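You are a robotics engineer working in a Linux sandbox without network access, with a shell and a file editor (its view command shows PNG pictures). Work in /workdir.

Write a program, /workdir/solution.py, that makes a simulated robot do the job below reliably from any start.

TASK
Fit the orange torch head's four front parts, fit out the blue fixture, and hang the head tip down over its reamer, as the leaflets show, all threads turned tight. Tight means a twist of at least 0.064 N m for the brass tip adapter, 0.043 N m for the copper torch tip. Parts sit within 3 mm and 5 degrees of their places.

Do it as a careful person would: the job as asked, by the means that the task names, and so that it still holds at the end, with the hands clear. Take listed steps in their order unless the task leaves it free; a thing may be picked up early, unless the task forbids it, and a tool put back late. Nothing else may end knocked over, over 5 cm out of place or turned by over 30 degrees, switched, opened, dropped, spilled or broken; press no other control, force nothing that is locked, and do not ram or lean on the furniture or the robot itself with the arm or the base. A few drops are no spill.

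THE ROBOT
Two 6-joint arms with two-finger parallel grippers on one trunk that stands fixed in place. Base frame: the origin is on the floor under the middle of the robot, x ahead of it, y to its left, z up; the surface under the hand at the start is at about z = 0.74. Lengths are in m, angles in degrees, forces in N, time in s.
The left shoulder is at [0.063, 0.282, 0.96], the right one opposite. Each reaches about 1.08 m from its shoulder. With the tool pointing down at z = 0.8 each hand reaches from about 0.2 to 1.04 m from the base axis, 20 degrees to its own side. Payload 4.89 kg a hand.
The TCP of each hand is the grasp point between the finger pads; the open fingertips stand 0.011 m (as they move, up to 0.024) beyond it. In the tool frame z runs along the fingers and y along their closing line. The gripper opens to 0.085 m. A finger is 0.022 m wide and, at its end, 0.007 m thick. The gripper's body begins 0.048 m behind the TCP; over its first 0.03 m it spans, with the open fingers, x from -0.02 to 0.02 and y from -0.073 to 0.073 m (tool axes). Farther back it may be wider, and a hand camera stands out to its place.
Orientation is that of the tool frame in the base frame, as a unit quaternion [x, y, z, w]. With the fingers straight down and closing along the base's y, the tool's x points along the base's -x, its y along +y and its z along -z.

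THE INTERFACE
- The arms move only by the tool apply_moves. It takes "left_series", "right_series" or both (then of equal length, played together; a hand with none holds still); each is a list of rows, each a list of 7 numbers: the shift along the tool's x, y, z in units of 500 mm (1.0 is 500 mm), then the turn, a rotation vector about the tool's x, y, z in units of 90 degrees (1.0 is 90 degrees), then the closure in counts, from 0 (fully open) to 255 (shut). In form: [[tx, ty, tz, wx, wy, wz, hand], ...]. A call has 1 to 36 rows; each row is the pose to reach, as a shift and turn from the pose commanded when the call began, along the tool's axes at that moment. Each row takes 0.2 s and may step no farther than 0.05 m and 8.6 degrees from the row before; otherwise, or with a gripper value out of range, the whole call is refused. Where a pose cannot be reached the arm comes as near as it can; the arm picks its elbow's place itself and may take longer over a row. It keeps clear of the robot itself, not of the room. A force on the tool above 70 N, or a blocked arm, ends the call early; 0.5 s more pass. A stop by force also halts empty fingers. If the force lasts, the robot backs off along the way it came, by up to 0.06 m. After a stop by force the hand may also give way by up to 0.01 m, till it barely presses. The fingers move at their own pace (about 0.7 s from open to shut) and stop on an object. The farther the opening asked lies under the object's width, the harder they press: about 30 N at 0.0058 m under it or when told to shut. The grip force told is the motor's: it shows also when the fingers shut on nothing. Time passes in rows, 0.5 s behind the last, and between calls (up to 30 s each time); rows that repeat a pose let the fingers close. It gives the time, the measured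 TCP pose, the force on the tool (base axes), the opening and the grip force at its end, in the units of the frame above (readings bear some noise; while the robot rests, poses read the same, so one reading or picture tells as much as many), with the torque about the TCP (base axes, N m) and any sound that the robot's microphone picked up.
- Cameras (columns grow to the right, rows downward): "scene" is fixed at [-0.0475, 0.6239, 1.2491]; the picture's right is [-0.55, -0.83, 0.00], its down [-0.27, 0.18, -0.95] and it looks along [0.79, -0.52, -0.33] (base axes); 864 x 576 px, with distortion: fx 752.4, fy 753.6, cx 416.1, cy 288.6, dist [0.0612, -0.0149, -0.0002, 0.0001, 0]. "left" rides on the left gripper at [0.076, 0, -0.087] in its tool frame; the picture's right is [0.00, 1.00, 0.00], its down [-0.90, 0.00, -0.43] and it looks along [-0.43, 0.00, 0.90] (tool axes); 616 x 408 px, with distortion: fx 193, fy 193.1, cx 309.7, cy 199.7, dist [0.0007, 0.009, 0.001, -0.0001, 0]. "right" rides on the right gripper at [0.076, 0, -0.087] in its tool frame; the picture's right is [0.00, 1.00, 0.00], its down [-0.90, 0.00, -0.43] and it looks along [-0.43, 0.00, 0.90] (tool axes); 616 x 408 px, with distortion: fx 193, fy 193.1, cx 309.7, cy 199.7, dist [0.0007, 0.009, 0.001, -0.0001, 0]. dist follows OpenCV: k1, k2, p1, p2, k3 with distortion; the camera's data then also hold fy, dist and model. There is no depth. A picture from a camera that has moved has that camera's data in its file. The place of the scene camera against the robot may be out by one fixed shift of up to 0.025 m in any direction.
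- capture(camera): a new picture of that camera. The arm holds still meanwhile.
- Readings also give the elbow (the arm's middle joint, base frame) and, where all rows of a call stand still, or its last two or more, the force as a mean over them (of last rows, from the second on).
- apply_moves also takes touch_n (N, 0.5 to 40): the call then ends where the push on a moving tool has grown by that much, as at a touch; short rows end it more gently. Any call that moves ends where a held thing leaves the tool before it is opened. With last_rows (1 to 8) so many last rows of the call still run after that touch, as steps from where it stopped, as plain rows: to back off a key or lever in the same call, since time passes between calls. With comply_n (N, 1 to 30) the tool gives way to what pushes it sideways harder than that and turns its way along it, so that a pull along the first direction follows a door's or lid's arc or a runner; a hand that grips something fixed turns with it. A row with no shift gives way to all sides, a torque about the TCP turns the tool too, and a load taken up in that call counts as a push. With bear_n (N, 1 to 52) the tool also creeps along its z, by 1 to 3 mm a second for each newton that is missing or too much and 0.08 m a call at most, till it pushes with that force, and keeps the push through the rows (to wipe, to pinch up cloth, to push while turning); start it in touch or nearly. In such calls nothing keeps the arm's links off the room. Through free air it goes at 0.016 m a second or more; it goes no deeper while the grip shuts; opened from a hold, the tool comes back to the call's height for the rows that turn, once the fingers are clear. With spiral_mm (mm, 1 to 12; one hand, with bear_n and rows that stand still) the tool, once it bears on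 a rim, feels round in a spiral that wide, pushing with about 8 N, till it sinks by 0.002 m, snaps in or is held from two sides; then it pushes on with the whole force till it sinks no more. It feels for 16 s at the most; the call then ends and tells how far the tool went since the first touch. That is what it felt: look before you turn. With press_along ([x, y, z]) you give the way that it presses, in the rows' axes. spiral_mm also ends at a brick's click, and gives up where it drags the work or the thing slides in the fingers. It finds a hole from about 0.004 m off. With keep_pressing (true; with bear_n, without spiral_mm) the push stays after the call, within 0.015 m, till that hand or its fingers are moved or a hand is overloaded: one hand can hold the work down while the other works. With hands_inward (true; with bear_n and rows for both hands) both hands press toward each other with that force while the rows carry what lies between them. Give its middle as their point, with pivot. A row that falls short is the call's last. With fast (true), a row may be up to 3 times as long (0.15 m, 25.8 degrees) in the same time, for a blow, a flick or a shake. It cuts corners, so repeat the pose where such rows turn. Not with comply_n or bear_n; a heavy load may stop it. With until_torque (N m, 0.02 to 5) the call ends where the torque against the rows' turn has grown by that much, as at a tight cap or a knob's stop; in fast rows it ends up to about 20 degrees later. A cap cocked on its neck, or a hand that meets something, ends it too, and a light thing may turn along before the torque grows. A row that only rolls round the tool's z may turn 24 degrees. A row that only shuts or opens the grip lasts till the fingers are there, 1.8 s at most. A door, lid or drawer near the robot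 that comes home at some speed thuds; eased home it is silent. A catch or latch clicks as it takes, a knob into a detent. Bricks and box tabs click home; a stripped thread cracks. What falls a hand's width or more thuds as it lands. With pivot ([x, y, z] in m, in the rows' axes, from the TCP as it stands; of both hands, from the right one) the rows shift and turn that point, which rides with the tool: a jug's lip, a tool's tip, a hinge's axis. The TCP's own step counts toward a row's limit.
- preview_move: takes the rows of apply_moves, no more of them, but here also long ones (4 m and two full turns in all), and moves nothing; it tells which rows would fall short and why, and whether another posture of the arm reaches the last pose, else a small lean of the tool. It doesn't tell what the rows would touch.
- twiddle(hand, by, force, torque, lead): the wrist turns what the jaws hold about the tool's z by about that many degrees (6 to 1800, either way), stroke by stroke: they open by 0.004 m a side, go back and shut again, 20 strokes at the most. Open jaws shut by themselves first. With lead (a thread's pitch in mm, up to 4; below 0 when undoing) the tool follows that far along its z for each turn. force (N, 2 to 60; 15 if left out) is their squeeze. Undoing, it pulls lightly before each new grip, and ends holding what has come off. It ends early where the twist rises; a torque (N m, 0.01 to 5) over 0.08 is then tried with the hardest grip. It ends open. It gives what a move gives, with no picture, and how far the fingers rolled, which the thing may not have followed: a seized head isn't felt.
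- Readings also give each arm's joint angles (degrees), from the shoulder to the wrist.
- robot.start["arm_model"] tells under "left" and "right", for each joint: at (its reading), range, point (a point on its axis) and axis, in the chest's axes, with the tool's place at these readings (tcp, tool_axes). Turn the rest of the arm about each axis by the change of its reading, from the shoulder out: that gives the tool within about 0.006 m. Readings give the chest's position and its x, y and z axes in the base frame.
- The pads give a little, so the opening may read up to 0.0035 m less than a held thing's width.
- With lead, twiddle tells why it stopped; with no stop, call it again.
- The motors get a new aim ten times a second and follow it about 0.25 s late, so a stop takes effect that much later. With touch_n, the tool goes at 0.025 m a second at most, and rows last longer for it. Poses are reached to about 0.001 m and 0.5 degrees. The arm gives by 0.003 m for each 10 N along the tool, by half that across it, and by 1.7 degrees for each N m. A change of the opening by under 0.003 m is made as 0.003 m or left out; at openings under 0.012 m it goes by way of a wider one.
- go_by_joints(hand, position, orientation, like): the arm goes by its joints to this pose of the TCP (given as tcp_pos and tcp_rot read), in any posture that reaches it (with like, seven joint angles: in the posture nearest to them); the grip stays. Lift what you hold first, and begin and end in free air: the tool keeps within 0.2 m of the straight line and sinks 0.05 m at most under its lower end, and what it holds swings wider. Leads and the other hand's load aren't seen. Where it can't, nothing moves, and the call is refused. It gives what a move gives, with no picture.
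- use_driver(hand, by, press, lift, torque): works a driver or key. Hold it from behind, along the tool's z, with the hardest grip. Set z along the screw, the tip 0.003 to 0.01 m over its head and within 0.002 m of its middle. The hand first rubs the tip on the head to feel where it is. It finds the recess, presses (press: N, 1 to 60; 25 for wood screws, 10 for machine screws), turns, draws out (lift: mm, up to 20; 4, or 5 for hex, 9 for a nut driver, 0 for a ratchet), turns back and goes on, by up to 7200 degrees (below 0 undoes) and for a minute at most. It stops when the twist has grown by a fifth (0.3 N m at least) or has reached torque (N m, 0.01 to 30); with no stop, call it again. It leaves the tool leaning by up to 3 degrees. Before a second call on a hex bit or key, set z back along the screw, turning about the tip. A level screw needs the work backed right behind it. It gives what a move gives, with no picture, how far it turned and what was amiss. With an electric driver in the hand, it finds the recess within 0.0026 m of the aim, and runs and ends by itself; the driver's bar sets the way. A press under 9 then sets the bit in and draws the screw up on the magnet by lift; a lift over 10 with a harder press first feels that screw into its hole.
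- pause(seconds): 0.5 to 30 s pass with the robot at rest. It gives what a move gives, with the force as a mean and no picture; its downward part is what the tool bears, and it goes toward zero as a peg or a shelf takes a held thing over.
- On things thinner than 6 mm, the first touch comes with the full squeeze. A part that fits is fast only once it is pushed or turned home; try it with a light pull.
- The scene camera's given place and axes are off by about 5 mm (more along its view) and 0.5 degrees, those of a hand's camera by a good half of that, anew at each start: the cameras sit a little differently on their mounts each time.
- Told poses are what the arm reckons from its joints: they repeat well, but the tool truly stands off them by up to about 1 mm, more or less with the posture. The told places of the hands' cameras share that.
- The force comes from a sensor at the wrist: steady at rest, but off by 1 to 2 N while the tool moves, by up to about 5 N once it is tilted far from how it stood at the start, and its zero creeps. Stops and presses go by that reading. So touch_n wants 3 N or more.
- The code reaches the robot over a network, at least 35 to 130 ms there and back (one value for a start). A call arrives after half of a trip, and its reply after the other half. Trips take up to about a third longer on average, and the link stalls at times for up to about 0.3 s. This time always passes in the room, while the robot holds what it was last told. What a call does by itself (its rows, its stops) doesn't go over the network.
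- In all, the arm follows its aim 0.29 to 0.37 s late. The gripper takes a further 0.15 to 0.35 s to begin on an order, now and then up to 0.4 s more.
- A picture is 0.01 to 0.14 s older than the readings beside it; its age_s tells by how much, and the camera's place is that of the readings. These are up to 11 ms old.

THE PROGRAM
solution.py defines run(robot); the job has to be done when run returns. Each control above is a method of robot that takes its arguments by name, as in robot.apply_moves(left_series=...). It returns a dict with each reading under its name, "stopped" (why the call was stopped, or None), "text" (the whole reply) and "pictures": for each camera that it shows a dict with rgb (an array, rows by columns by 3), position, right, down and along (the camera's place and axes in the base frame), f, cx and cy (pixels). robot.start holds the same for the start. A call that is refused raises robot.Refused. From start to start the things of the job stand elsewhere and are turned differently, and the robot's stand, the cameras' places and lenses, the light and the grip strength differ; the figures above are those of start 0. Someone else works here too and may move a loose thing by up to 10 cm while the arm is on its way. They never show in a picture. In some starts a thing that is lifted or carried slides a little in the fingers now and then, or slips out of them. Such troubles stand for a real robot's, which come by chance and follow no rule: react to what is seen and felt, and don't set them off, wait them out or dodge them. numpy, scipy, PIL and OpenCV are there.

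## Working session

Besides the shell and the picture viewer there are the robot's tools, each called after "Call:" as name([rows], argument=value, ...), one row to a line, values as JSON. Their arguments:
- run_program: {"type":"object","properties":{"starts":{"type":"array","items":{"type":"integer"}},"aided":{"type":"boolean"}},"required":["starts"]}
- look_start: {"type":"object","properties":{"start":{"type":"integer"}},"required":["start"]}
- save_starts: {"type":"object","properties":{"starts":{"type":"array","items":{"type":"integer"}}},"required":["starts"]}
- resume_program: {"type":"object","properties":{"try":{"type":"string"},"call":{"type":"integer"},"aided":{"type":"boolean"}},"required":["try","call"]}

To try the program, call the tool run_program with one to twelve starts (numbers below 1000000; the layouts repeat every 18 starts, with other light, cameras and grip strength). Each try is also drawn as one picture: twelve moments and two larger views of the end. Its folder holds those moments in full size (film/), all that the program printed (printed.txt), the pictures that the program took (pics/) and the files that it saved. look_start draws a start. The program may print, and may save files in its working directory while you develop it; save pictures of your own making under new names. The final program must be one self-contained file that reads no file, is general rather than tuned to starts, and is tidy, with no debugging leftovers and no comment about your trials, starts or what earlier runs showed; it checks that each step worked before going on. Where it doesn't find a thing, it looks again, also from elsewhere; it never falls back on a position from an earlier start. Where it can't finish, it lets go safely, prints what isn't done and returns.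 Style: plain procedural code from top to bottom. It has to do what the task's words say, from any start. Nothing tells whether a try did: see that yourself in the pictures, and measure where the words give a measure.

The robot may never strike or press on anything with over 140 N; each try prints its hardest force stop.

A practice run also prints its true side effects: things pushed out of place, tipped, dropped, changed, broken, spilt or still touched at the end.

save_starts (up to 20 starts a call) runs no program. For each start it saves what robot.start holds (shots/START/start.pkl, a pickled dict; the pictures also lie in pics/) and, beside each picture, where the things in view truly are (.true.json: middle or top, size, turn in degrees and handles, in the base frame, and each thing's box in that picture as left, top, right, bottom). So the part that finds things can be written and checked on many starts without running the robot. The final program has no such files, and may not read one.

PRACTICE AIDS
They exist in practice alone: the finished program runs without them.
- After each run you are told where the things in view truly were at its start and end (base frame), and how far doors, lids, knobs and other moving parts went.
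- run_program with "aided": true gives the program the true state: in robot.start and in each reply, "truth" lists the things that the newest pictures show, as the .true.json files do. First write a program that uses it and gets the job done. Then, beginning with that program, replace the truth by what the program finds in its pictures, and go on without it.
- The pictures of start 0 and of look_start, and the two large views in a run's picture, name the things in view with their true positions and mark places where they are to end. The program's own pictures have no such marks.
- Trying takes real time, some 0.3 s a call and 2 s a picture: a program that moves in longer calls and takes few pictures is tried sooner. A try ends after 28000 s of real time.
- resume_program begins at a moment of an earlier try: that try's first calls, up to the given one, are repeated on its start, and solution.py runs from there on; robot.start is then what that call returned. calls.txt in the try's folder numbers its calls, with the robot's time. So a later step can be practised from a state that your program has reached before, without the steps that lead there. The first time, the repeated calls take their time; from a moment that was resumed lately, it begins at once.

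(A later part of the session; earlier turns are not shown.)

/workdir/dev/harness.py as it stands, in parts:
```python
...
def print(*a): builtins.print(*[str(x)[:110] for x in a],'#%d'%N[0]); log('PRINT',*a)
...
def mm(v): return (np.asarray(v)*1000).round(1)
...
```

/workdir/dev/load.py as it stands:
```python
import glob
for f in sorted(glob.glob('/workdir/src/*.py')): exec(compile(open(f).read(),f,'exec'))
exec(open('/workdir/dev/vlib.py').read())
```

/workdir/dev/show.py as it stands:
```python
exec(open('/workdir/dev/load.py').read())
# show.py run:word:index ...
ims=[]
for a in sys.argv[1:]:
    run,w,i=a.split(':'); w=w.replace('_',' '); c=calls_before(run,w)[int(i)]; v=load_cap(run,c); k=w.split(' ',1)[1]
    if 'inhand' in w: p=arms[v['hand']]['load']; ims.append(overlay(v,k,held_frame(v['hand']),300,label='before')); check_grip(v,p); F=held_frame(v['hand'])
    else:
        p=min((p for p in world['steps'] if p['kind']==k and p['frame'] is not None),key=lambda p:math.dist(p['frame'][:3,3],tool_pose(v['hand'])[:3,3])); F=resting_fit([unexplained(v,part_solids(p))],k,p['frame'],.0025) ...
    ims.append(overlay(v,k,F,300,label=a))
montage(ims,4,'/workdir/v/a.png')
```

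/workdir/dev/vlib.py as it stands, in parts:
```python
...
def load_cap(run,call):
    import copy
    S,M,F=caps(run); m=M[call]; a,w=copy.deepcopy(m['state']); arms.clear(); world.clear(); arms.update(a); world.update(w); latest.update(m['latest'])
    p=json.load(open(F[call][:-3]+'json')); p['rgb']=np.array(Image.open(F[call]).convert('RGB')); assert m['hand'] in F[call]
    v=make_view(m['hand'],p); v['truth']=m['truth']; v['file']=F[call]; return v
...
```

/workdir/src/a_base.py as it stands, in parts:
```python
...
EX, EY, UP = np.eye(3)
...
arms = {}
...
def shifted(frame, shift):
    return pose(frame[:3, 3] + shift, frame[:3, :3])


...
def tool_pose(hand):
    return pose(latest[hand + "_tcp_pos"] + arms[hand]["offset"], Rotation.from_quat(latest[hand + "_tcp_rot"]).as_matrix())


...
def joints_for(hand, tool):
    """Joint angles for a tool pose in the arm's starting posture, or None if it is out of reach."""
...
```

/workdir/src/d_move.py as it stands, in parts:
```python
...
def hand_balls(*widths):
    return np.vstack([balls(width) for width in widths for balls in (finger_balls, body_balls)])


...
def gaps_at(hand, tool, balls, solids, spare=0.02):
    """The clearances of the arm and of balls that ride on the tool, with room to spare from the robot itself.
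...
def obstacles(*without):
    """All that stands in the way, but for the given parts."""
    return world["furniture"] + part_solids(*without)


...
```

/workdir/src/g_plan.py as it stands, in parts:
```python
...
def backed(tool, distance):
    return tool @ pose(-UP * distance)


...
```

Call:
run_program(starts=[100,101,102,103,104,105,106,107], aided=false)

```text
start 100: the program ran to its end; ended at 933 s after 337 calls; force stops 0; side effects: none; picture: runs/022_start100/film.png
truly, at the start (base frame, m): reamer middle [0.735, 0.336, 0.759], turned -141.0 degrees; head rest middle [0.528, -0.229, 0.8], turned 93.0 degrees; small oil flask middle [0.848, 0.09, 0.786], turned 2.0 degrees; yellow spatter cup middle [0.589, -0.406, 0.757], turned 109.0 degrees; silver reserve nozzle middle [0.544, -0.059, 0.776], turned 99.0 degrees; silver reserve nozzle middle [0.79, -0.125, 0.776], turned 107.0 degrees; silver reserve nozzle middle [0.521, -0.429, 0.776], turned -6.0 degrees; orange torch head middle [0.675, 0.235, 0.853], turned -90.0 degrees; brass spray cup middle [0.656, -0.159, 0.753], turned 90.0 degrees; brass tip adapter middle [0.58, 0.334, 0.756], turned -83.0 degrees; white gas diffuser middle [0.561, 0.52, 0.751], turned -137.0 degrees; copper torch tip middle [0.73, 0.425, 0.766], turned -90.0 degrees; copper torch nozzle middle [0.805, 0.297, 0.776], turned -146.0 degrees
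truly, at the end (base frame, m): reamer middle [0.7, 0.115, 0.832], turned -156.0 degrees; head rest middle [0.7, 0.115, 0.87], turned 124.0 degrees; small oil flask middle [0.722, -0.05, 0.802], turned -27.0 degrees; yellow spatter cup middle [0.631, -0.052, 0.773], turned 90.0 degrees; silver reserve nozzle middle [0.615, 0.145, 0.792], turned 86.0 degrees; silver reserve nozzle middle [0.614, 0.088, 0.792], turned 137.0 degrees; silver reserve nozzle middle [0.615, 0.031, 0.792], turned 39.0 degrees; orange torch head middle [0.701, 0.115, 1.005], turned -87.0 degrees; brass spray cup middle [0.7, 0.038, 0.823], turned 166.0 degrees; copper torch nozzle middle [0.701, 0.115, 0.894], turned -169.0 degrees
torch: it sits askew in the fingers #304
All done. #337

start 101: the program ran to its end; ended at 1091 s after 402 calls; force stops 0; side effects: none; picture: runs/022_start101/film.png
truly, at the start (base frame, m): reamer middle [0.78, 0.325, 0.763], turned -90.0 degrees; head rest middle [0.836, -0.027, 0.8], turned 98.0 degrees; small oil flask middle [0.793, -0.289, 0.786], turned 144.0 degrees; yellow spatter cup middle [0.648, -0.405, 0.757], turned -131.0 degrees; silver reserve nozzle middle [0.847, -0.166, 0.776], turned 165.0 degrees; silver reserve nozzle middle [0.638, -0.192, 0.776], turned -124.0 degrees; silver reserve nozzle middle [0.585, -0.217, 0.776], turned -20.0 degrees; orange torch head middle [0.714, 0.39, 0.766], turned 136.0 degrees; brass spray cup middle [0.714, -0.23, 0.753], turned -113.0 degrees; brass tip adapter middle [0.589, 0.408, 0.756], turned 147.0 degrees; white gas diffuser middle [0.899, 0.041, 0.751], turned -7.0 degrees; copper torch tip middle [0.78, 0.375, 0.766], turned -90.0 degrees; copper torch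 nozzle middle [0.66, 0.453, 0.753], turned 37.0 degrees
truly, at the end (base frame, m): reamer middle [0.75, 0.065, 0.832], turned -105.0 degrees; head rest middle [0.75, 0.065, 0.87], turned 110.0 degrees; small oil flask middle [0.772, -0.1, 0.802], turned 159.0 degrees; yellow spatter cup middle [0.682, -0.102, 0.773], turned 90.0 degrees; silver reserve nozzle middle [0.665, 0.095, 0.792], turned 180.0 degrees; silver reserve nozzle middle [0.664, 0.038, 0.792], turned -61.0 degrees; silver reserve nozzle middle [0.665, -0.019, 0.792], turned -65.0 degrees; orange torch head middle [0.75, 0.064, 1.005], turned -135.0 degrees; brass spray cup middle [0.75, -0.012, 0.823], turned -67.0 degrees; copper torch nozzle middle [0.75, 0.064, 0.894], turned 74.0 degrees
rest: stopped in row 6 (right hand): the held thing left the tool; the commanded pose is now the measured one #232
All done. #402

start 102: the program ran to its end; ended at 964 s after 345 calls; force stops 0; side effects: none; picture: runs/022_start102/film.png
truly, at the start (base frame, m): reamer middle [0.821, 0.227, 0.752], turned 24.0 degrees; head rest middle [0.568, -0.106, 0.8], turned -55.0 degrees; small oil flask middle [0.828, -0.344, 0.786], turned 178.0 degrees; yellow spatter cup middle [0.617, -0.428, 0.757], turned 172.0 degrees; silver reserve nozzle middle [0.756, -0.294, 0.776], turned 147.0 degrees; silver reserve nozzle middle [0.666, -0.018, 0.776], turned 146.0 degrees; silver reserve nozzle middle [0.577, -0.234, 0.776], turned 54.0 degrees; orange torch head middle [0.775, 0.135, 0.853], turned -90.0 degrees; brass spray cup middle [0.698, -0.426, 0.753], turned -70.0 degrees; brass tip adapter middle [0.96, 0.05, 0.756], turned 154.0 degrees; white gas diffuser middle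 [0.891, 0.216, 0.751], turned 105.0 degrees; copper torch tip middle [0.809, 0.36, 0.754], turned 18.0 degrees; copper torch nozzle middle [0.608, 0.188, 0.776], turned 166.0 degrees
truly, at the end (base frame, m): reamer middle [0.8, 0.015, 0.832], turned -139.0 degrees; head rest middle [0.8, 0.015, 0.87], turned -71.0 degrees; small oil flask middle [0.822, -0.151, 0.802], turned -167.0 degrees; yellow spatter cup middle [0.732, -0.153, 0.773], turned 90.0 degrees; silver reserve nozzle middle [0.715, -0.013, 0.792], turned -168.0 degrees; silver reserve nozzle middle [0.715, -0.069, 0.792], turned 101.0 degrees; silver reserve nozzle middle [0.716, 0.045, 0.792], turned 83.0 degrees; orange torch head middle [0.801, 0.014, 1.005], turned 2.0 degrees; brass spray cup middle [0.8, -0.062, 0.823], turned -27.0 degrees; copper torch nozzle middle [0.8, 0.014, 0.894], turned 29.0 degrees
All done. #345

start 103: the program ran to its end; ended at 1004 s after 401 calls; force stops 0; side effects: none; picture: runs/022_start103/film.png
truly, at the start (base frame, m): reamer middle [0.731, 0.375, 0.763], turned -92.0 degrees; head rest middle [0.642, -0.176, 0.8], turned -29.0 degrees; small oil flask middle [0.778, -0.31, 0.786], turned -88.0 degrees; yellow spatter cup middle [0.749, -0.148, 0.757], turned -138.0 degrees; silver reserve nozzle middle [0.473, -0.187, 0.776], turned 12.0 degrees; silver reserve nozzle middle [0.487, -0.056, 0.776], turned -50.0 degrees; silver reserve nozzle middle [0.817, -0.248, 0.776], turned 129.0 degrees; orange torch head middle [0.533, 0.443, 0.766], turned 170.0 degrees; brass spray cup middle [0.621, -0.378, 0.753], turned -64.0 degrees; brass tip adapter middle [0.616, 0.296, 0.756], turned 85.0 degrees; white gas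 diffuser middle [0.499, 0.153, 0.751], turned -137.0 degrees; copper torch tip middle [0.73, 0.425, 0.766], turned -90.0 degrees; copper torch nozzle middle [0.493, 0.443, 0.776], turned 65.0 degrees; torch head leaflet middle [0.949, 0.48, 0.873], turned -90.0 degrees
truly, at the end (base frame, m): reamer middle [0.7, 0.115, 0.832], turned -107.0 degrees; head rest middle [0.7, 0.115, 0.87], turned -13.0 degrees; small oil flask middle [0.722, -0.05, 0.802], turned -72.0 degrees; yellow spatter cup middle [0.632, -0.053, 0.773], turned -90.0 degrees; silver reserve nozzle middle [0.615, 0.088, 0.792], turned -153.0 degrees; silver reserve nozzle middle [0.615, 0.144, 0.792], turned -65.0 degrees; silver reserve nozzle middle [0.615, 0.031, 0.792], turned 174.0 degrees; orange torch head middle [0.701, 0.115, 1.005], turned 152.0 degrees; brass spray cup middle [0.7, 0.038, 0.823], turned -20.0 degrees; copper torch nozzle middle [0.701, 0.115, 0.894], turned 70.0 degrees
All done. #401

start 104: the program ran to its end; ended at 1005 s after 357 calls; force stops 0; side effects: none; picture: runs/022_start104/film.png
truly, at the start (base frame, m): reamer middle [0.773, 0.278, 0.753], turned 63.0 degrees; head rest middle [0.696, -0.351, 0.8], turned 82.0 degrees; small oil flask middle [0.79, -0.365, 0.786], turned 41.0 degrees; yellow spatter cup middle [0.65, -0.465, 0.757], turned -169.0 degrees; silver reserve nozzle middle [0.58, -0.181, 0.776], turned -159.0 degrees; silver reserve nozzle middle [0.877, -0.44, 0.776], turned 106.0 degrees; silver reserve nozzle middle [0.639, -0.026, 0.776], turned -177.0 degrees; orange torch head middle [0.775, 0.135, 0.853], turned -90.0 degrees; brass spray cup middle [0.907, -0.146, 0.753], turned 65.0 degrees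; brass tip adapter middle [1.002, 0.051, 0.756], turned -4.0 degrees; white gas diffuser middle [0.567, 0.286, 0.751], turned -103.0 degrees; copper torch tip middle [0.825, 0.363, 0.754], turned -81.0 degrees; copper torch nozzle middle [0.737, 0.404, 0.776], turned 59.0 degrees
truly, at the end (base frame, m): reamer middle [0.8, 0.015, 0.832], turned -64.0 degrees; head rest middle [0.8, 0.015, 0.87], turned 92.0 degrees; small oil flask middle [0.821, -0.15, 0.802], turned 56.0 degrees; yellow spatter cup middle [0.732, -0.152, 0.773], turned 90.0 degrees; silver reserve nozzle middle [0.714, -0.069, 0.792], turned 155.0 degrees; silver reserve nozzle middle [0.714, -0.012, 0.792], turned 165.0 degrees; silver reserve nozzle middle [0.714, 0.045, 0.792], turned 168.0 degrees; orange torch head middle [0.8, 0.014, 1.005], turned -3.0 degrees; brass spray cup middle [0.8, -0.062, 0.823], turned 93.0 degrees; copper torch nozzle middle [0.8, 0.014, 0.894], turned -109.0 degrees
All done. #357

start 105: the program ran to its end; ended at 945 s after 349 calls; force stops 0; side effects: none; picture: runs/022_start105/film.png
truly, at the start (base frame, m): reamer middle [0.583, 0.15, 0.759], turned 66.0 degrees; head rest middle [0.739, -0.245, 0.8], turned -6.0 degrees; small oil flask middle [0.465, -0.375, 0.786], turned -37.0 degrees; yellow spatter cup middle [0.483, -0.265, 0.757], turned 126.0 degrees; silver reserve nozzle middle [0.666, -0.431, 0.776], turned 20.0 degrees; silver reserve nozzle middle [0.731, -0.496, 0.776], turned 64.0 degrees; silver reserve nozzle middle [0.555, -0.505, 0.776], turned -33.0 degrees; orange torch head middle [0.625, 0.035, 0.853], turned -90.0 degrees; brass spray cup middle [0.744, -0.17, 0.753], turned -153.0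 degrees; brass tip adapter middle [0.496, 0.076, 0.756], turned 136.0 degrees; white gas diffuser middle [0.635, 0.215, 0.751], turned -98.0 degrees; copper torch tip middle [0.711, 0.235, 0.745], turned -75.0 degrees; copper torch nozzle middle [0.647, 0.308, 0.776], turned 17.0 degrees; torch head leaflet middle [0.881, 0.205, 0.873], turned -89.0 degrees
truly, at the end (base frame, m): reamer middle [0.65, -0.084, 0.832], turned 30.0 degrees; head rest middle [0.65, -0.085, 0.87], turned 9.0 degrees; small oil flask middle [0.672, -0.25, 0.802], turned -37.0 degrees; yellow spatter cup middle [0.582, -0.252, 0.773], turned 90.0 degrees; silver reserve nozzle middle [0.565, -0.055, 0.792], turned 49.0 degrees; silver reserve nozzle middle [0.566, -0.169, 0.792], turned 109.0 degrees; silver reserve nozzle middle [0.565, -0.112, 0.792], turned 11.0 degrees; orange torch head middle [0.651, -0.086, 1.005], turned -43.0 degrees; brass spray cup middle [0.65, -0.162, 0.823], turned -108.0 degrees; copper torch nozzle middle [0.651, -0.086, 0.894], turned -137.0 degrees
All done. #349

start 106: the program ran to its end; ended at 928 s after 363 calls; force stops 0; side effects: none; picture: runs/022_start106/film.png
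truly, at the start (base frame, m): reamer middle [0.797, 0.187, 0.759], turned 52.0 degrees; head rest middle [0.545, -0.296, 0.8], turned -10.0 degrees; small oil flask middle [0.778, -0.441, 0.786], turned -108.0 degrees; yellow spatter cup middle [0.548, -0.422, 0.757], turned 97.0 degrees; silver reserve nozzle middle [0.537, -0.491, 0.776], turned 146.0 degrees; silver reserve nozzle middle [0.58, -0.201, 0.776], turned -108.0 degrees; silver reserve nozzle middle [0.826, -0.279, 0.776], turned 137.0 degrees; orange torch head middle [0.725, 0.085, 0.853], turned -90.0 degrees; brass spray cup middle [0.627, -0.396, 0.753], turned -79.0 degrees; brass tip adapter middle [0.566, 0.034, 0.756], turned -113.0 degrees; white gas diffuser middle [0.652, 0.26, 0.751], turned -152.0 degrees; copper torch tip middle [0.78, 0.275, 0.766], turned -90.0 degrees; copper torch nozzle middle [0.7, 0.417, 0.776], turned 43.0 degrees
truly, at the end (base frame, m): reamer middle [0.75, -0.035, 0.832], turned 97.0 degrees; head rest middle [0.751, -0.035, 0.87], turned 3.0 degrees; small oil flask middle [0.772, -0.2, 0.802], turned -93.0 degrees; yellow spatter cup middle [0.682, -0.202, 0.773], turned 91.0 degrees; silver reserve nozzle middle [0.665, -0.005, 0.792], turned 177.0 degrees; silver reserve nozzle middle [0.665, -0.119, 0.792], turned -108.0 degrees; silver reserve nozzle middle [0.664, -0.062, 0.792], turned -179.0 degrees; orange torch head middle [0.751, -0.036, 1.005], turned -17.0 degrees; brass spray cup middle [0.75, -0.112, 0.823], turned -30.0 degrees; copper torch nozzle middle [0.751, -0.036, 0.894], turned -49.0 degrees
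All done. #363

start 107: the program ran to its end; ended at 1033 s after 390 calls; force stops 0; side effects: none; picture: runs/022_start107/film.png
truly, at the start (base frame, m): reamer middle [0.78, 0.199, 0.759], turned -13.0 degrees; head rest middle [0.823, -0.313, 0.8], turned -66.0 degrees; small oil flask middle [0.622, -0.474, 0.786], turned -5.0 degrees; yellow spatter cup middle [0.623, -0.301, 0.757], turned 28.0 degrees; silver reserve nozzle middle [0.715, -0.325, 0.776], turned 84.0 degrees; silver reserve nozzle middle [0.548, -0.052, 0.776], turned 177.0 degrees; silver reserve nozzle middle [0.598, -0.035, 0.776], turned -148.0 degrees; orange torch head middle [0.725, 0.135, 0.853], turned -90.0 degrees; brass spray cup middle [0.548, -0.32, 0.753], turned -132.0 degrees; brass tip adapter middle [0.888, 0.066, 0.756], turned 24.0 degrees; white gas diffuser middle [0.603, 0.049, 0.751], turned 0.0 degrees; copper torch tip middle [0.786, 0.365, 0.754], turned 0.0 degrees; copper torch nozzle middle [0.633, 0.257, 0.776], turned 114.0 degrees
truly, at the end (base frame, m): reamer middle [0.75, 0.015, 0.832], turned -28.0 degrees; head rest middle [0.75, 0.015, 0.87], turned -36.0 degrees; small oil flask middle [0.771, -0.15, 0.802], turned 7.0 degrees; yellow spatter cup middle [0.682, -0.152, 0.773], turned -90.0 degrees; silver reserve nozzle middle [0.665, 0.045, 0.792], turned 30.0 degrees; silver reserve nozzle middle [0.665, -0.069, 0.792], turned 120.0 degrees; silver reserve nozzle middle [0.665, -0.012, 0.792], turned -102.0 degrees; orange torch head middle [0.751, 0.014, 1.005], turned 1.0 degrees; brass spray cup middle [0.75, -0.062, 0.823], turned -92.0 degrees; copper torch nozzle middle [0.751, 0.014, 0.894], turned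 -145.0 degrees
reserve: stopped in row 5 (right hand): the held thing left the tool; the commanded pose is now the measured o #263
All done. #390
```

```bash
cd /workdir; sed -n '/MARK torch/,$p' runs/022_start100/log.txt | grep -v capture | cut -c1-190; python3 dev/brief.py '022*' | cut -c1-1300
```

```text
MARK torch 292 real 832
  grasp torch seat left cost 8.5 room 0.02 [-75.3   0.   27.9] lean -75.0 side 0.0
   #293 t804  r n25 [0.4011, -0.5191, 1.1206] F[-0.4, 0.5, -0.5] w39.1 g0 
   #294 t810  l n20 [0.6745, 0.3213, 0.8583] F[3.5, 0.7, 4.3] w71.9 g0 
  pregrasp torch like 0.60 moved [0.1 0.  0. ] [674.8 235.4 853.8] tilt 0.0 az 66
   #296 t811  l n3 [0.6748, 0.3022, 0.8528] F[3.4, 0.7, 4.4] w71.9 g0 
   #297 t815 {'touch_n': 6} l n16 [0.6748, 0.2427, 0.8362] F[3.9, 1.1, 4.2] w71.9 g0 
   #298 t817  l n1 [0.6752, 0.2431, 0.8363] F[4.6, 1.6, 4.1] w51.5 g35 
   #300 t819  l n5 [0.6749, 0.2436, 0.8715] F[3.6, 0.7, -3.9] w51.5 g36 
  inhand torch [-74.7   0.9  27.7] lean -75.2 side -0.2 -> [-74.7   1.3  28.1] lean -75.1 side -0.3 shares 0.57 0.57 [674.  235.5 889. ] tilt 0.2 az -102
   #302 t829  l n36 [0.7829, 0.1131, 1.1909] F[2.9, 0.9, -6.5] w51.5 g35 
   #303 t832  l n10 [0.6917, 0.1143, 1.1246] F[3.4, 1.3, -5.9] w51.5 g36 
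  inhand torch [-74.7   1.3  28.1] lean -75.1 side -0.3 -> [-74.1   0.9  27.9] lean -75.0 side -0.2 shares 0.58 0.58 [ 699.5  114.9 1106.4] tilt 179.9 az 99
  seat torch [ 0.2 -0.1  0. ] share 0.00
PRINT torch: it sits askew in the fingers
   #305 t835 pause{'seconds': 1.0} l n0 [0.692, 0.1143, 1.1242] F[3.2, 1.8, -6.1] w51.5 g36 
   #306 t838  l n12 [0.6917, 0.1143, 1.2166] F[3.0, 2.1, -6.4] w51.5 g35 
  inhand torch [-74.1   0.9  27.9] lean -75.0 side -0.2 -> [-74.7   0.5  27.8] lean -75.0 side -0.2 shares 0.58 0.58 [ 699.2  114.5 1199. ] tilt 179.8 az 146
   #308 t848  l n33 [0.5009, 0.0019, 0.8492] F[3.2, 0.9, -2.9] w51.5 g36 
  inhand torch [-74.7   0.5  27.8] lean -75.0 side -0.2 -> [-74.6   0.7  28.1] lean -75.0 side -0.2 shares 0.51 0.53 [499.2  -5.9 866.9] tilt 0.2 az -23
   #310 t852 {'touch_n': 5} l n9 [0.5021, 0.0021, 0.8251] F[3.7, 0.5, -3.1] w51.5 g35 
   #311 t854 {'touch_n': 3} l n15 [0.5021, 0.0027, 0.8202] F[3.2, 1.2, -0.8] w51.5 g36 stopped in row 8 (left hand): TOUCH
   #312 t856  l n1 [0.5021, 0.0027, 0.8203] F[3.5, 1.2, 4.5] w63.9 g0 
   #313 t858  l n7 [0.5153, 0.0802, 0.8418] F[3.6, 0.1, 3.9] w63.9 g0 
MARK torch 313 real 899
  grasp torch seat right cost 8.5 room 0.02 [-75.3  -0.   27.9] lean -75.0 side -0.0
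   #314 t867  l n21 [0.4002, 0.5194, 1.1202] F[1.4, -0.3, 0.6] w63.9 g0 
   #315 t872  r n20 [0.5663, -0.0596, 0.8419] F[2.3, -0.6, -0.8] w71.9 g0 
  pregrasp torch like 0.55 moved [ 0.2 -1.   0.1] [500.8  -6.1 837.2] tilt 0.2 az -10
   #317 t874  r n3 [0.552, -0.0483, 0.8357] F[2.4, -0.4, 0.0] w71.9 g0 
   #318 t874 {'touch_n': 8} r n1 [0.551, -0.0486, 0.8356] F[2.7, -0.2, 0.0] w71.9 g0 
   #319 t875 {'touch_n': 8} r n1 [0.5509, -0.0475, 0.8358] F[2.7, -0.9, -0.8] w71.9 g0 
   #320 t876 {'touch_n': 8} r n1 [0.5509, -0.0475, 0.8357] F[2.8, -0.7, -0.9] w71.9 g0 
   #321 t880 {'touch_n': 6} r n16 [0.5062, -0.0104, 0.8196] F[2.2, -0.6, -0.5] w71.9 g0 
   #322 t882  r n1 [0.5063, -0.0106, 0.8197] F[2.0, -0.4, -0.7] w51.5 g36 
   #324 t884  r n6 [0.5056, -0.01, 0.8546] F[2.4, -0.4, -8.5] w51.5 g35 
  inhand torch [-74.7   0.1  27.7] lean -75.3 side 0.1 -> [-74.8   0.4  28.1] lean -75.1 side 0.1 shares 0.54 0.54 [500.5  -5.3 872.1] tilt 0.1 az -13
   #326 t894  r n36 [0.7267, 0.1237, 1.2321] F[-5.6, 0.0, -4.1] w51.5 g35 
   #327 t896  r n6 [0.6933, 0.1119, 1.1245] F[-5.9, -0.2, -2.8] w51.5 g36 
  inhand torch [-74.8   0.4  28.1] lean -75.1 side 0.1 -> [-73.5   0.5  27.9] lean -75.1 side 0.1 shares 0.59 0.60 [ 700.5  115.6 1105.8] tilt 179.8 az 3
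  seat torch [ 0.2 -0.1  0. ] share 0.00
   #329 t899  r n4 [0.6929, 0.1114, 1.1002] F[-5.5, -0.1, -2.7] w51.5 g36 
   #330 t900 {'touch_n': 8} r n1 [0.6928, 0.1113, 1.0996] F[-5.9, 0.1, -2.9] w51.5 g35 
   #331 t907 {'touch_n': 6} r n34 [0.6926, 0.1115, 1.073] F[-6.3, 0.0, -2.9] w51.5 g36 
   #332 t915 {'touch_n': 6} r n34 [0.6919, 0.1109, 1.0459] F[-6.6, 0.4, -3.0] w51.5 g35 
   #333 t922 {'touch_n': 6} r n34 [0.6922, 0.1106, 1.0215] F[-5.5, 0.8, 1.0] w51.5 g36 stopped in row 34 (right hand): TOUCH
  peck torch [-0.1 -0.7 -1.7]
   #334 t924  r n1 [0.6922, 0.1106, 1.0216] F[-5.5, 0.5, 4.7] w63.9 g0 
   #335 t926  r n7 [0.624, 0.0709, 1.0002] F[-5.1, 0.5, 4.5] w63.9 g0 
  seated torch share 0.75 [ 0.  -0.9 -1.5] [ 699.7  114.3 1003. ] tilt 179.9 az 87
   #337 t933  r n28 [0.4003, -0.5191, 1.1208] F[0.1, 0.4, -0.8] w63.9 g0 
PRINT All done.
END real 969
== 022_start100: | adapt#41 tw775 tw0 | diffu#69 snap | tip#92 tw776 tw1 | nozzl#119 snap | reame#141 | rest#156 | spray#173 snap | flask#197 | spatt#214 p3 | reser#240 | reser#258 | reser#274 | torch#292 <torch: it sits askew in the fingers> | torch#313 <All done.> <END real 969>
== 022_start101: insp head insp nozzl | head#53 seat l c6 55° | adapt#69 tw769 tw0 | diffu#95 stand l c5 -20° | diffu#110 snap | tip#136 tw778 tw27 | nozzl#166 stand l c8 -75° slid2/-1° | nozzl#181 snap | reame#207 | rest#224 <rest: the held thing left the tool> | rest#233 insp rest | spray#266 snap | flask#287 | spatt#302 p2 | reser#321 | reser#342 | reser#360 | torch#378 <All done.> <END real 1127>
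== 022_start102: <SLOW sightings 23> insp reame | adapt#47 stand r c5 -30° slid3/-4° | adapt#62 tw763 tw0 | diffu#89 snap | tip#113 seated0.51 tw763 tw151 tw1 | nozzl#141 snap | reame#167 stand l c14 -75° | reame#181 | rest#196 | spray#214 snap | flask#237 | spatt#254 | reser#270 | reser#285 | reser#302 | torch#324 <All done.> <END real 1018>
== 022_start103: <SLOW sightings 13> insp head insp reser | head#54 lay l c12 90° slid2/2° | head#69 seat l c4 45° p2 z3 | adapt#87 tw774 tw0 | diffu#116 snap | tip#142 tw787 tw1 | nozzl#169 snap | reame#192 | rest#208 | spray#225 snap | flask#252 | spatt#272 p6 z9 p4 | reser#322 | reser#342 | reser#363 | torch#379 <All done.> <END real 1054>
== 022_start104: <SLOW sightings 23> insp reame insp tip | adapt#53 stand l c7 45° | adapt#66 tw761 tw0 | diffu#93 snap | tip#114 stand l c10 -45° pre0.34[0] | tip#127 tw812 tw1 | nozzl#151 snap | reame#176 stand l c9 -75° | reame#192 | rest#206 | spray#226 snap | flask#252 | spatt#267 | reser#283 | reser#300 | reser#319 | torch#335 <All done.> <END real 1073>
== 022_start105: <SLOW sightings 25> insp reame insp tip | adapt#53 tw776 tw1 | diffu#80 p2 snap | tip#107 lay l c14 90° pre0.21[0] | tip#120 stand r c8 -45° | tip#134 tw774 tw1 | nozzl#159 snap | reame#184 | rest#198 | spray#217 snap | flask#241 z2 | spatt#258 p2 | reser#277 pre0.34[0] | reser#295 | reser#312 | torch#328 <All done.> <END real 1018>
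== 022_start106: | adapt#41 tw757 tw1 | diffu#65 snap | tip#90 tw789 tw1 | nozzl#115 snap | reame#140 | rest#158 | spray#174 p6 z13 p8 z2 snap | flask#250 | spatt#266 p2 | reser#286 | reser#304 slid22/0° | reser#322 | torch#341 <All done.> <END real 955>
== 022_start107: <SLOW sightings 26> insp reame insp tip | adapt#54 tw773 tw0 | diffu#80 p3 snap | tip#107 tw789 tw1 | nozzl#131 snap | reame#155 | rest#172 | spray#190 z6 seated0.53 snap | flask#210 | spatt#228 p3 | reser#255 pre0.32[0] thud <reserve: the held thing left the tool> | reser#264 insp reser stand r c8 -75° | reser#292 | reser#312 pre0.33[0] slid20/-0° | reser#327 slid15/0° p6 z21 slid21/-1° | torch#371 <All done.> <END real 1114>
```

View /workdir/runs/022_start100/film.png

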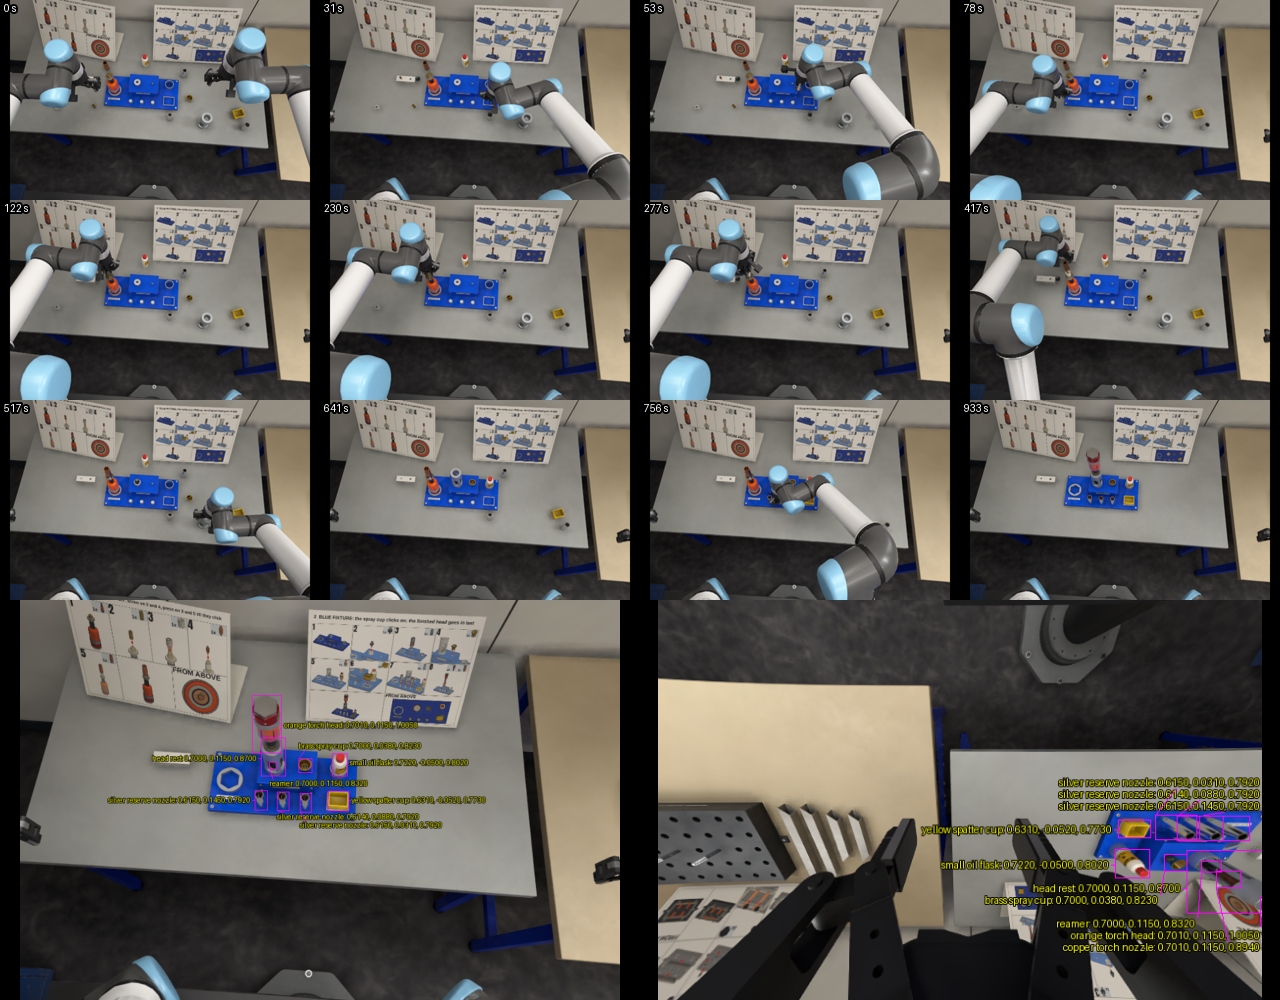

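```bash
cd /workdir && cat > /tmp/t2.py <<'EOF'
exec(open('/workdir/dev/load.py').read())
v=load_cap('022_start100',304); p=arms['left']['load']; T=tool_pose('left')
for dz in (0,-.03,-.07,-.1): print(joints_for('left',shifted(T,UP*dz)), mm(gaps_at('left',shifted(T,UP*dz),hand_balls(.052,.064),obstacles(p)).min()))
T=backed(shifted(T,-UP*.102),.082); print(joints_for('left',T),mm(gaps_at('left',T,hand_balls(.052,.064),obstacles(p))))
EOF
python3 /tmp/t2.py; for r in "106 174 250" "103 272 322" "107 327 371"; do set -- $r; sed -n "/#$2 /,/#$3 /p" runs/022_start$1/log.txt | grep -v "capture\|^   #" | cut -c1-200 | awk '/peck/{sub(/  peck [a-z ]*/,""); printf "%s",$0; next} {print}'; done; python3 dev/show.py 022_start106:inhand_spray_cup:0 022_start106:inhand_spray_cup:1 022_start103:inhand_spatter_cup:0 021_start22:inhand_spray_cup:0
```

```text
[ 21.9293  40.8181 102.7772 249.6398 110.9467  -6.2244] 30.0
[ 21.9293  44.2257 102.6828 252.953  110.9467  -6.2244] 30.0
[ 21.9293  48.9578 102.0643 257.0666 110.9467  -6.2244] 29.0
[ 21.9293  52.6193 101.233  259.8968 110.9467  -6.2244] 25.7
None [-1000. -1000. -1000. -1000. -1000. -1000. -1000. -1000. -1000. -1000. -1000. -1000. -1000. -1000. -1000. -1000. -1000. -1000. -1000. -1000. -1000. -1000. -1000. -1000. -1000. -1000. -1000. -1000.
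 -1000. -1000. -1000. -1000. -1000. -1000. -1000. -1000. -1000.]
  seated rest share 0.72 [ 0.8 -0.6 -0.3] [750.7 -35.5 869.7] tilt 0.2 az 94
MARK spray cup 174 real 591
  grasp spray cup seat right cost 0.4 room 0.02 [-0.   0.  34.8] lean -0.0 side 0.0
  pregrasp spray cup like 0.70 moved [0.5 0.2 0. ] [ 627.6 -396.1  753.3] tilt 0.0 az 97
  inhand spray cup [-0.3  0.5 34.8] lean 0.2 side -0.0 -> [-0.3  0.4 34.6] lean 0.2 side -0.0 shares 0.51 0.59 [ 750.3 -110.9  864.4] tilt 0.1 az 62
  fixture right 1 share 0.96 [725.5  85.  740. ] yaw -0.11 
  seat spray cup [-0. -0. -0.] share 0.55
[-0.6  0.7 11.4][-0.5  0.7 11. ][-0.7  0.1 11.6][ 0.1 -0.7 12.6][ 0.4  1.5 11.4][ 1.1 -0.2 12.7]  inhand spray cup [-0.3  0.4 34.6] lean 0.2 side -0.0 -> [-0.4  0.3 34.1] lean 0.2 side 0.0 shares 0.48 0.56 [ 751.1 -112.6  865.1] tilt 0.1 az -84
  fixture right 1 share 0.96 [725.8  85.1 740. ] yaw -0.12 
  seat spray cup [ 0.3  0.1 -0. ] share 0.52
[-0.   0.8 12.1][-0.7  0.5 11.8][ 0.2  0.7 12.2][ 0.3 -0.8 13. ][ 0.9 -0.  13.2][-1.2 -0.9 12.9][ 0.3  1.2 12. ][-1.6  0.3  2.5]  seated spray cup share 0.73 [-0.1  0.   2.5] [ 750.  -112.   825.5] tilt 0.3 az -74
  seated flask share 0.72 [ 0.3  0.2 -0.9] [721.9 -49.5 801.6] tilt 0.1 az 171
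MARK spatter cup 272 real 828
  grasp spatter cup seat right cost 1.2 room 0.02 [-0.   0.  38.6] lean 0.0 side 0.0
  pregrasp spatter cup like 0.72 moved [ 0.5  0.8 -0.2] [ 749.4 -147.   757. ] tilt 0.0 az 98
  inhand spatter cup [-0.1 -0.  38.7] lean 0.2 side -0.0 -> [-0.1 -0.3 39.4] lean 0.2 side 0.0 shares 0.69 0.70 [631.4 -51.1 812.3] tilt 0.2 az 97
  fixture right 1 share 0.74 [675.7 235.3 740. ] yaw -0.14 
  seat spatter cup [0.4 0.2 0. ] share 0.67
[-0.2  0.2  9.4][ 0.9 -0.4  9.3][-1.  -0.7  9.2][0.3 1.2 9.1][1.1 0.5 9.3][ 0.6 -1.7  9.2]  inhand spatter cup [-0.1 -0.3 39.4] lean 0.2 side 0.0 -> [-0.1 -0.4 39.7] lean 0.2 side 0.0 shares 0.72 0.73 [632.4 -53.3 812.5] tilt 0.2 az 97
  fixture right 1 share 0.75 [675.7 235.  740. ] yaw -0.16 
  seat spatter cup [ 0.2 -0.   0. ] share 0.70
[ 0.5 -0.1  9. ][-0.7  0.6  9.3][-0.5 -0.9  9.2][ 0.2  0.8 -1.1]  seated reserve share 0.66 [ 0.5  0.2 -0.2] [666.1 -11.  791.8] tilt 0.1 az 138
MARK reserve 327 real 987
  grasp reserve seat left cost 0.2 room 0.02 [ 0.   0.  51.9] lean -0.0 side -0.0
  pregrasp reserve like 0.52 moved [ 1.3  0.8 -0. ] [549.5 -51.2 776.1] tilt 0.0 az 55
  inhand reserve [ 0.   0.3 52.1] lean -0.1 side 0.0 -> [ 0.2  0.5 67.2] lean 0.1 side -0.0 shares 0.18 0.34 [665.8 -67.6 831.4] tilt 0.5 az -121
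  fixture left 1 share 0.85 [726.8 135.2 740. ] yaw -0.39 
  seat reserve [ 0.2 -0.1  0. ] share 0.22
[ 0.   0.  19.5][ 0.9 -1.  19.2][-1. -1. 20.][-0.1  1.  20.3][ 1.7 -0.2 20. ][-1.1  0.1 20.9]  inhand reserve [ 0.2  0.5 67.2] lean 0.1 side -0.0 -> [-0.8  0.7 88.5] lean -0.6 side -0.1 shares 0.28 0.64 [664.3 -67.9 824.2] tilt 0.4 az 133
  fixture left 1 share 0.90 [726.8 134.8 740. ] yaw -0.35 
  seat reserve [ 0.2 -0.6  0. ] share 0.22
[ 1.2 -0.6 -0.7](1200, 600)
```

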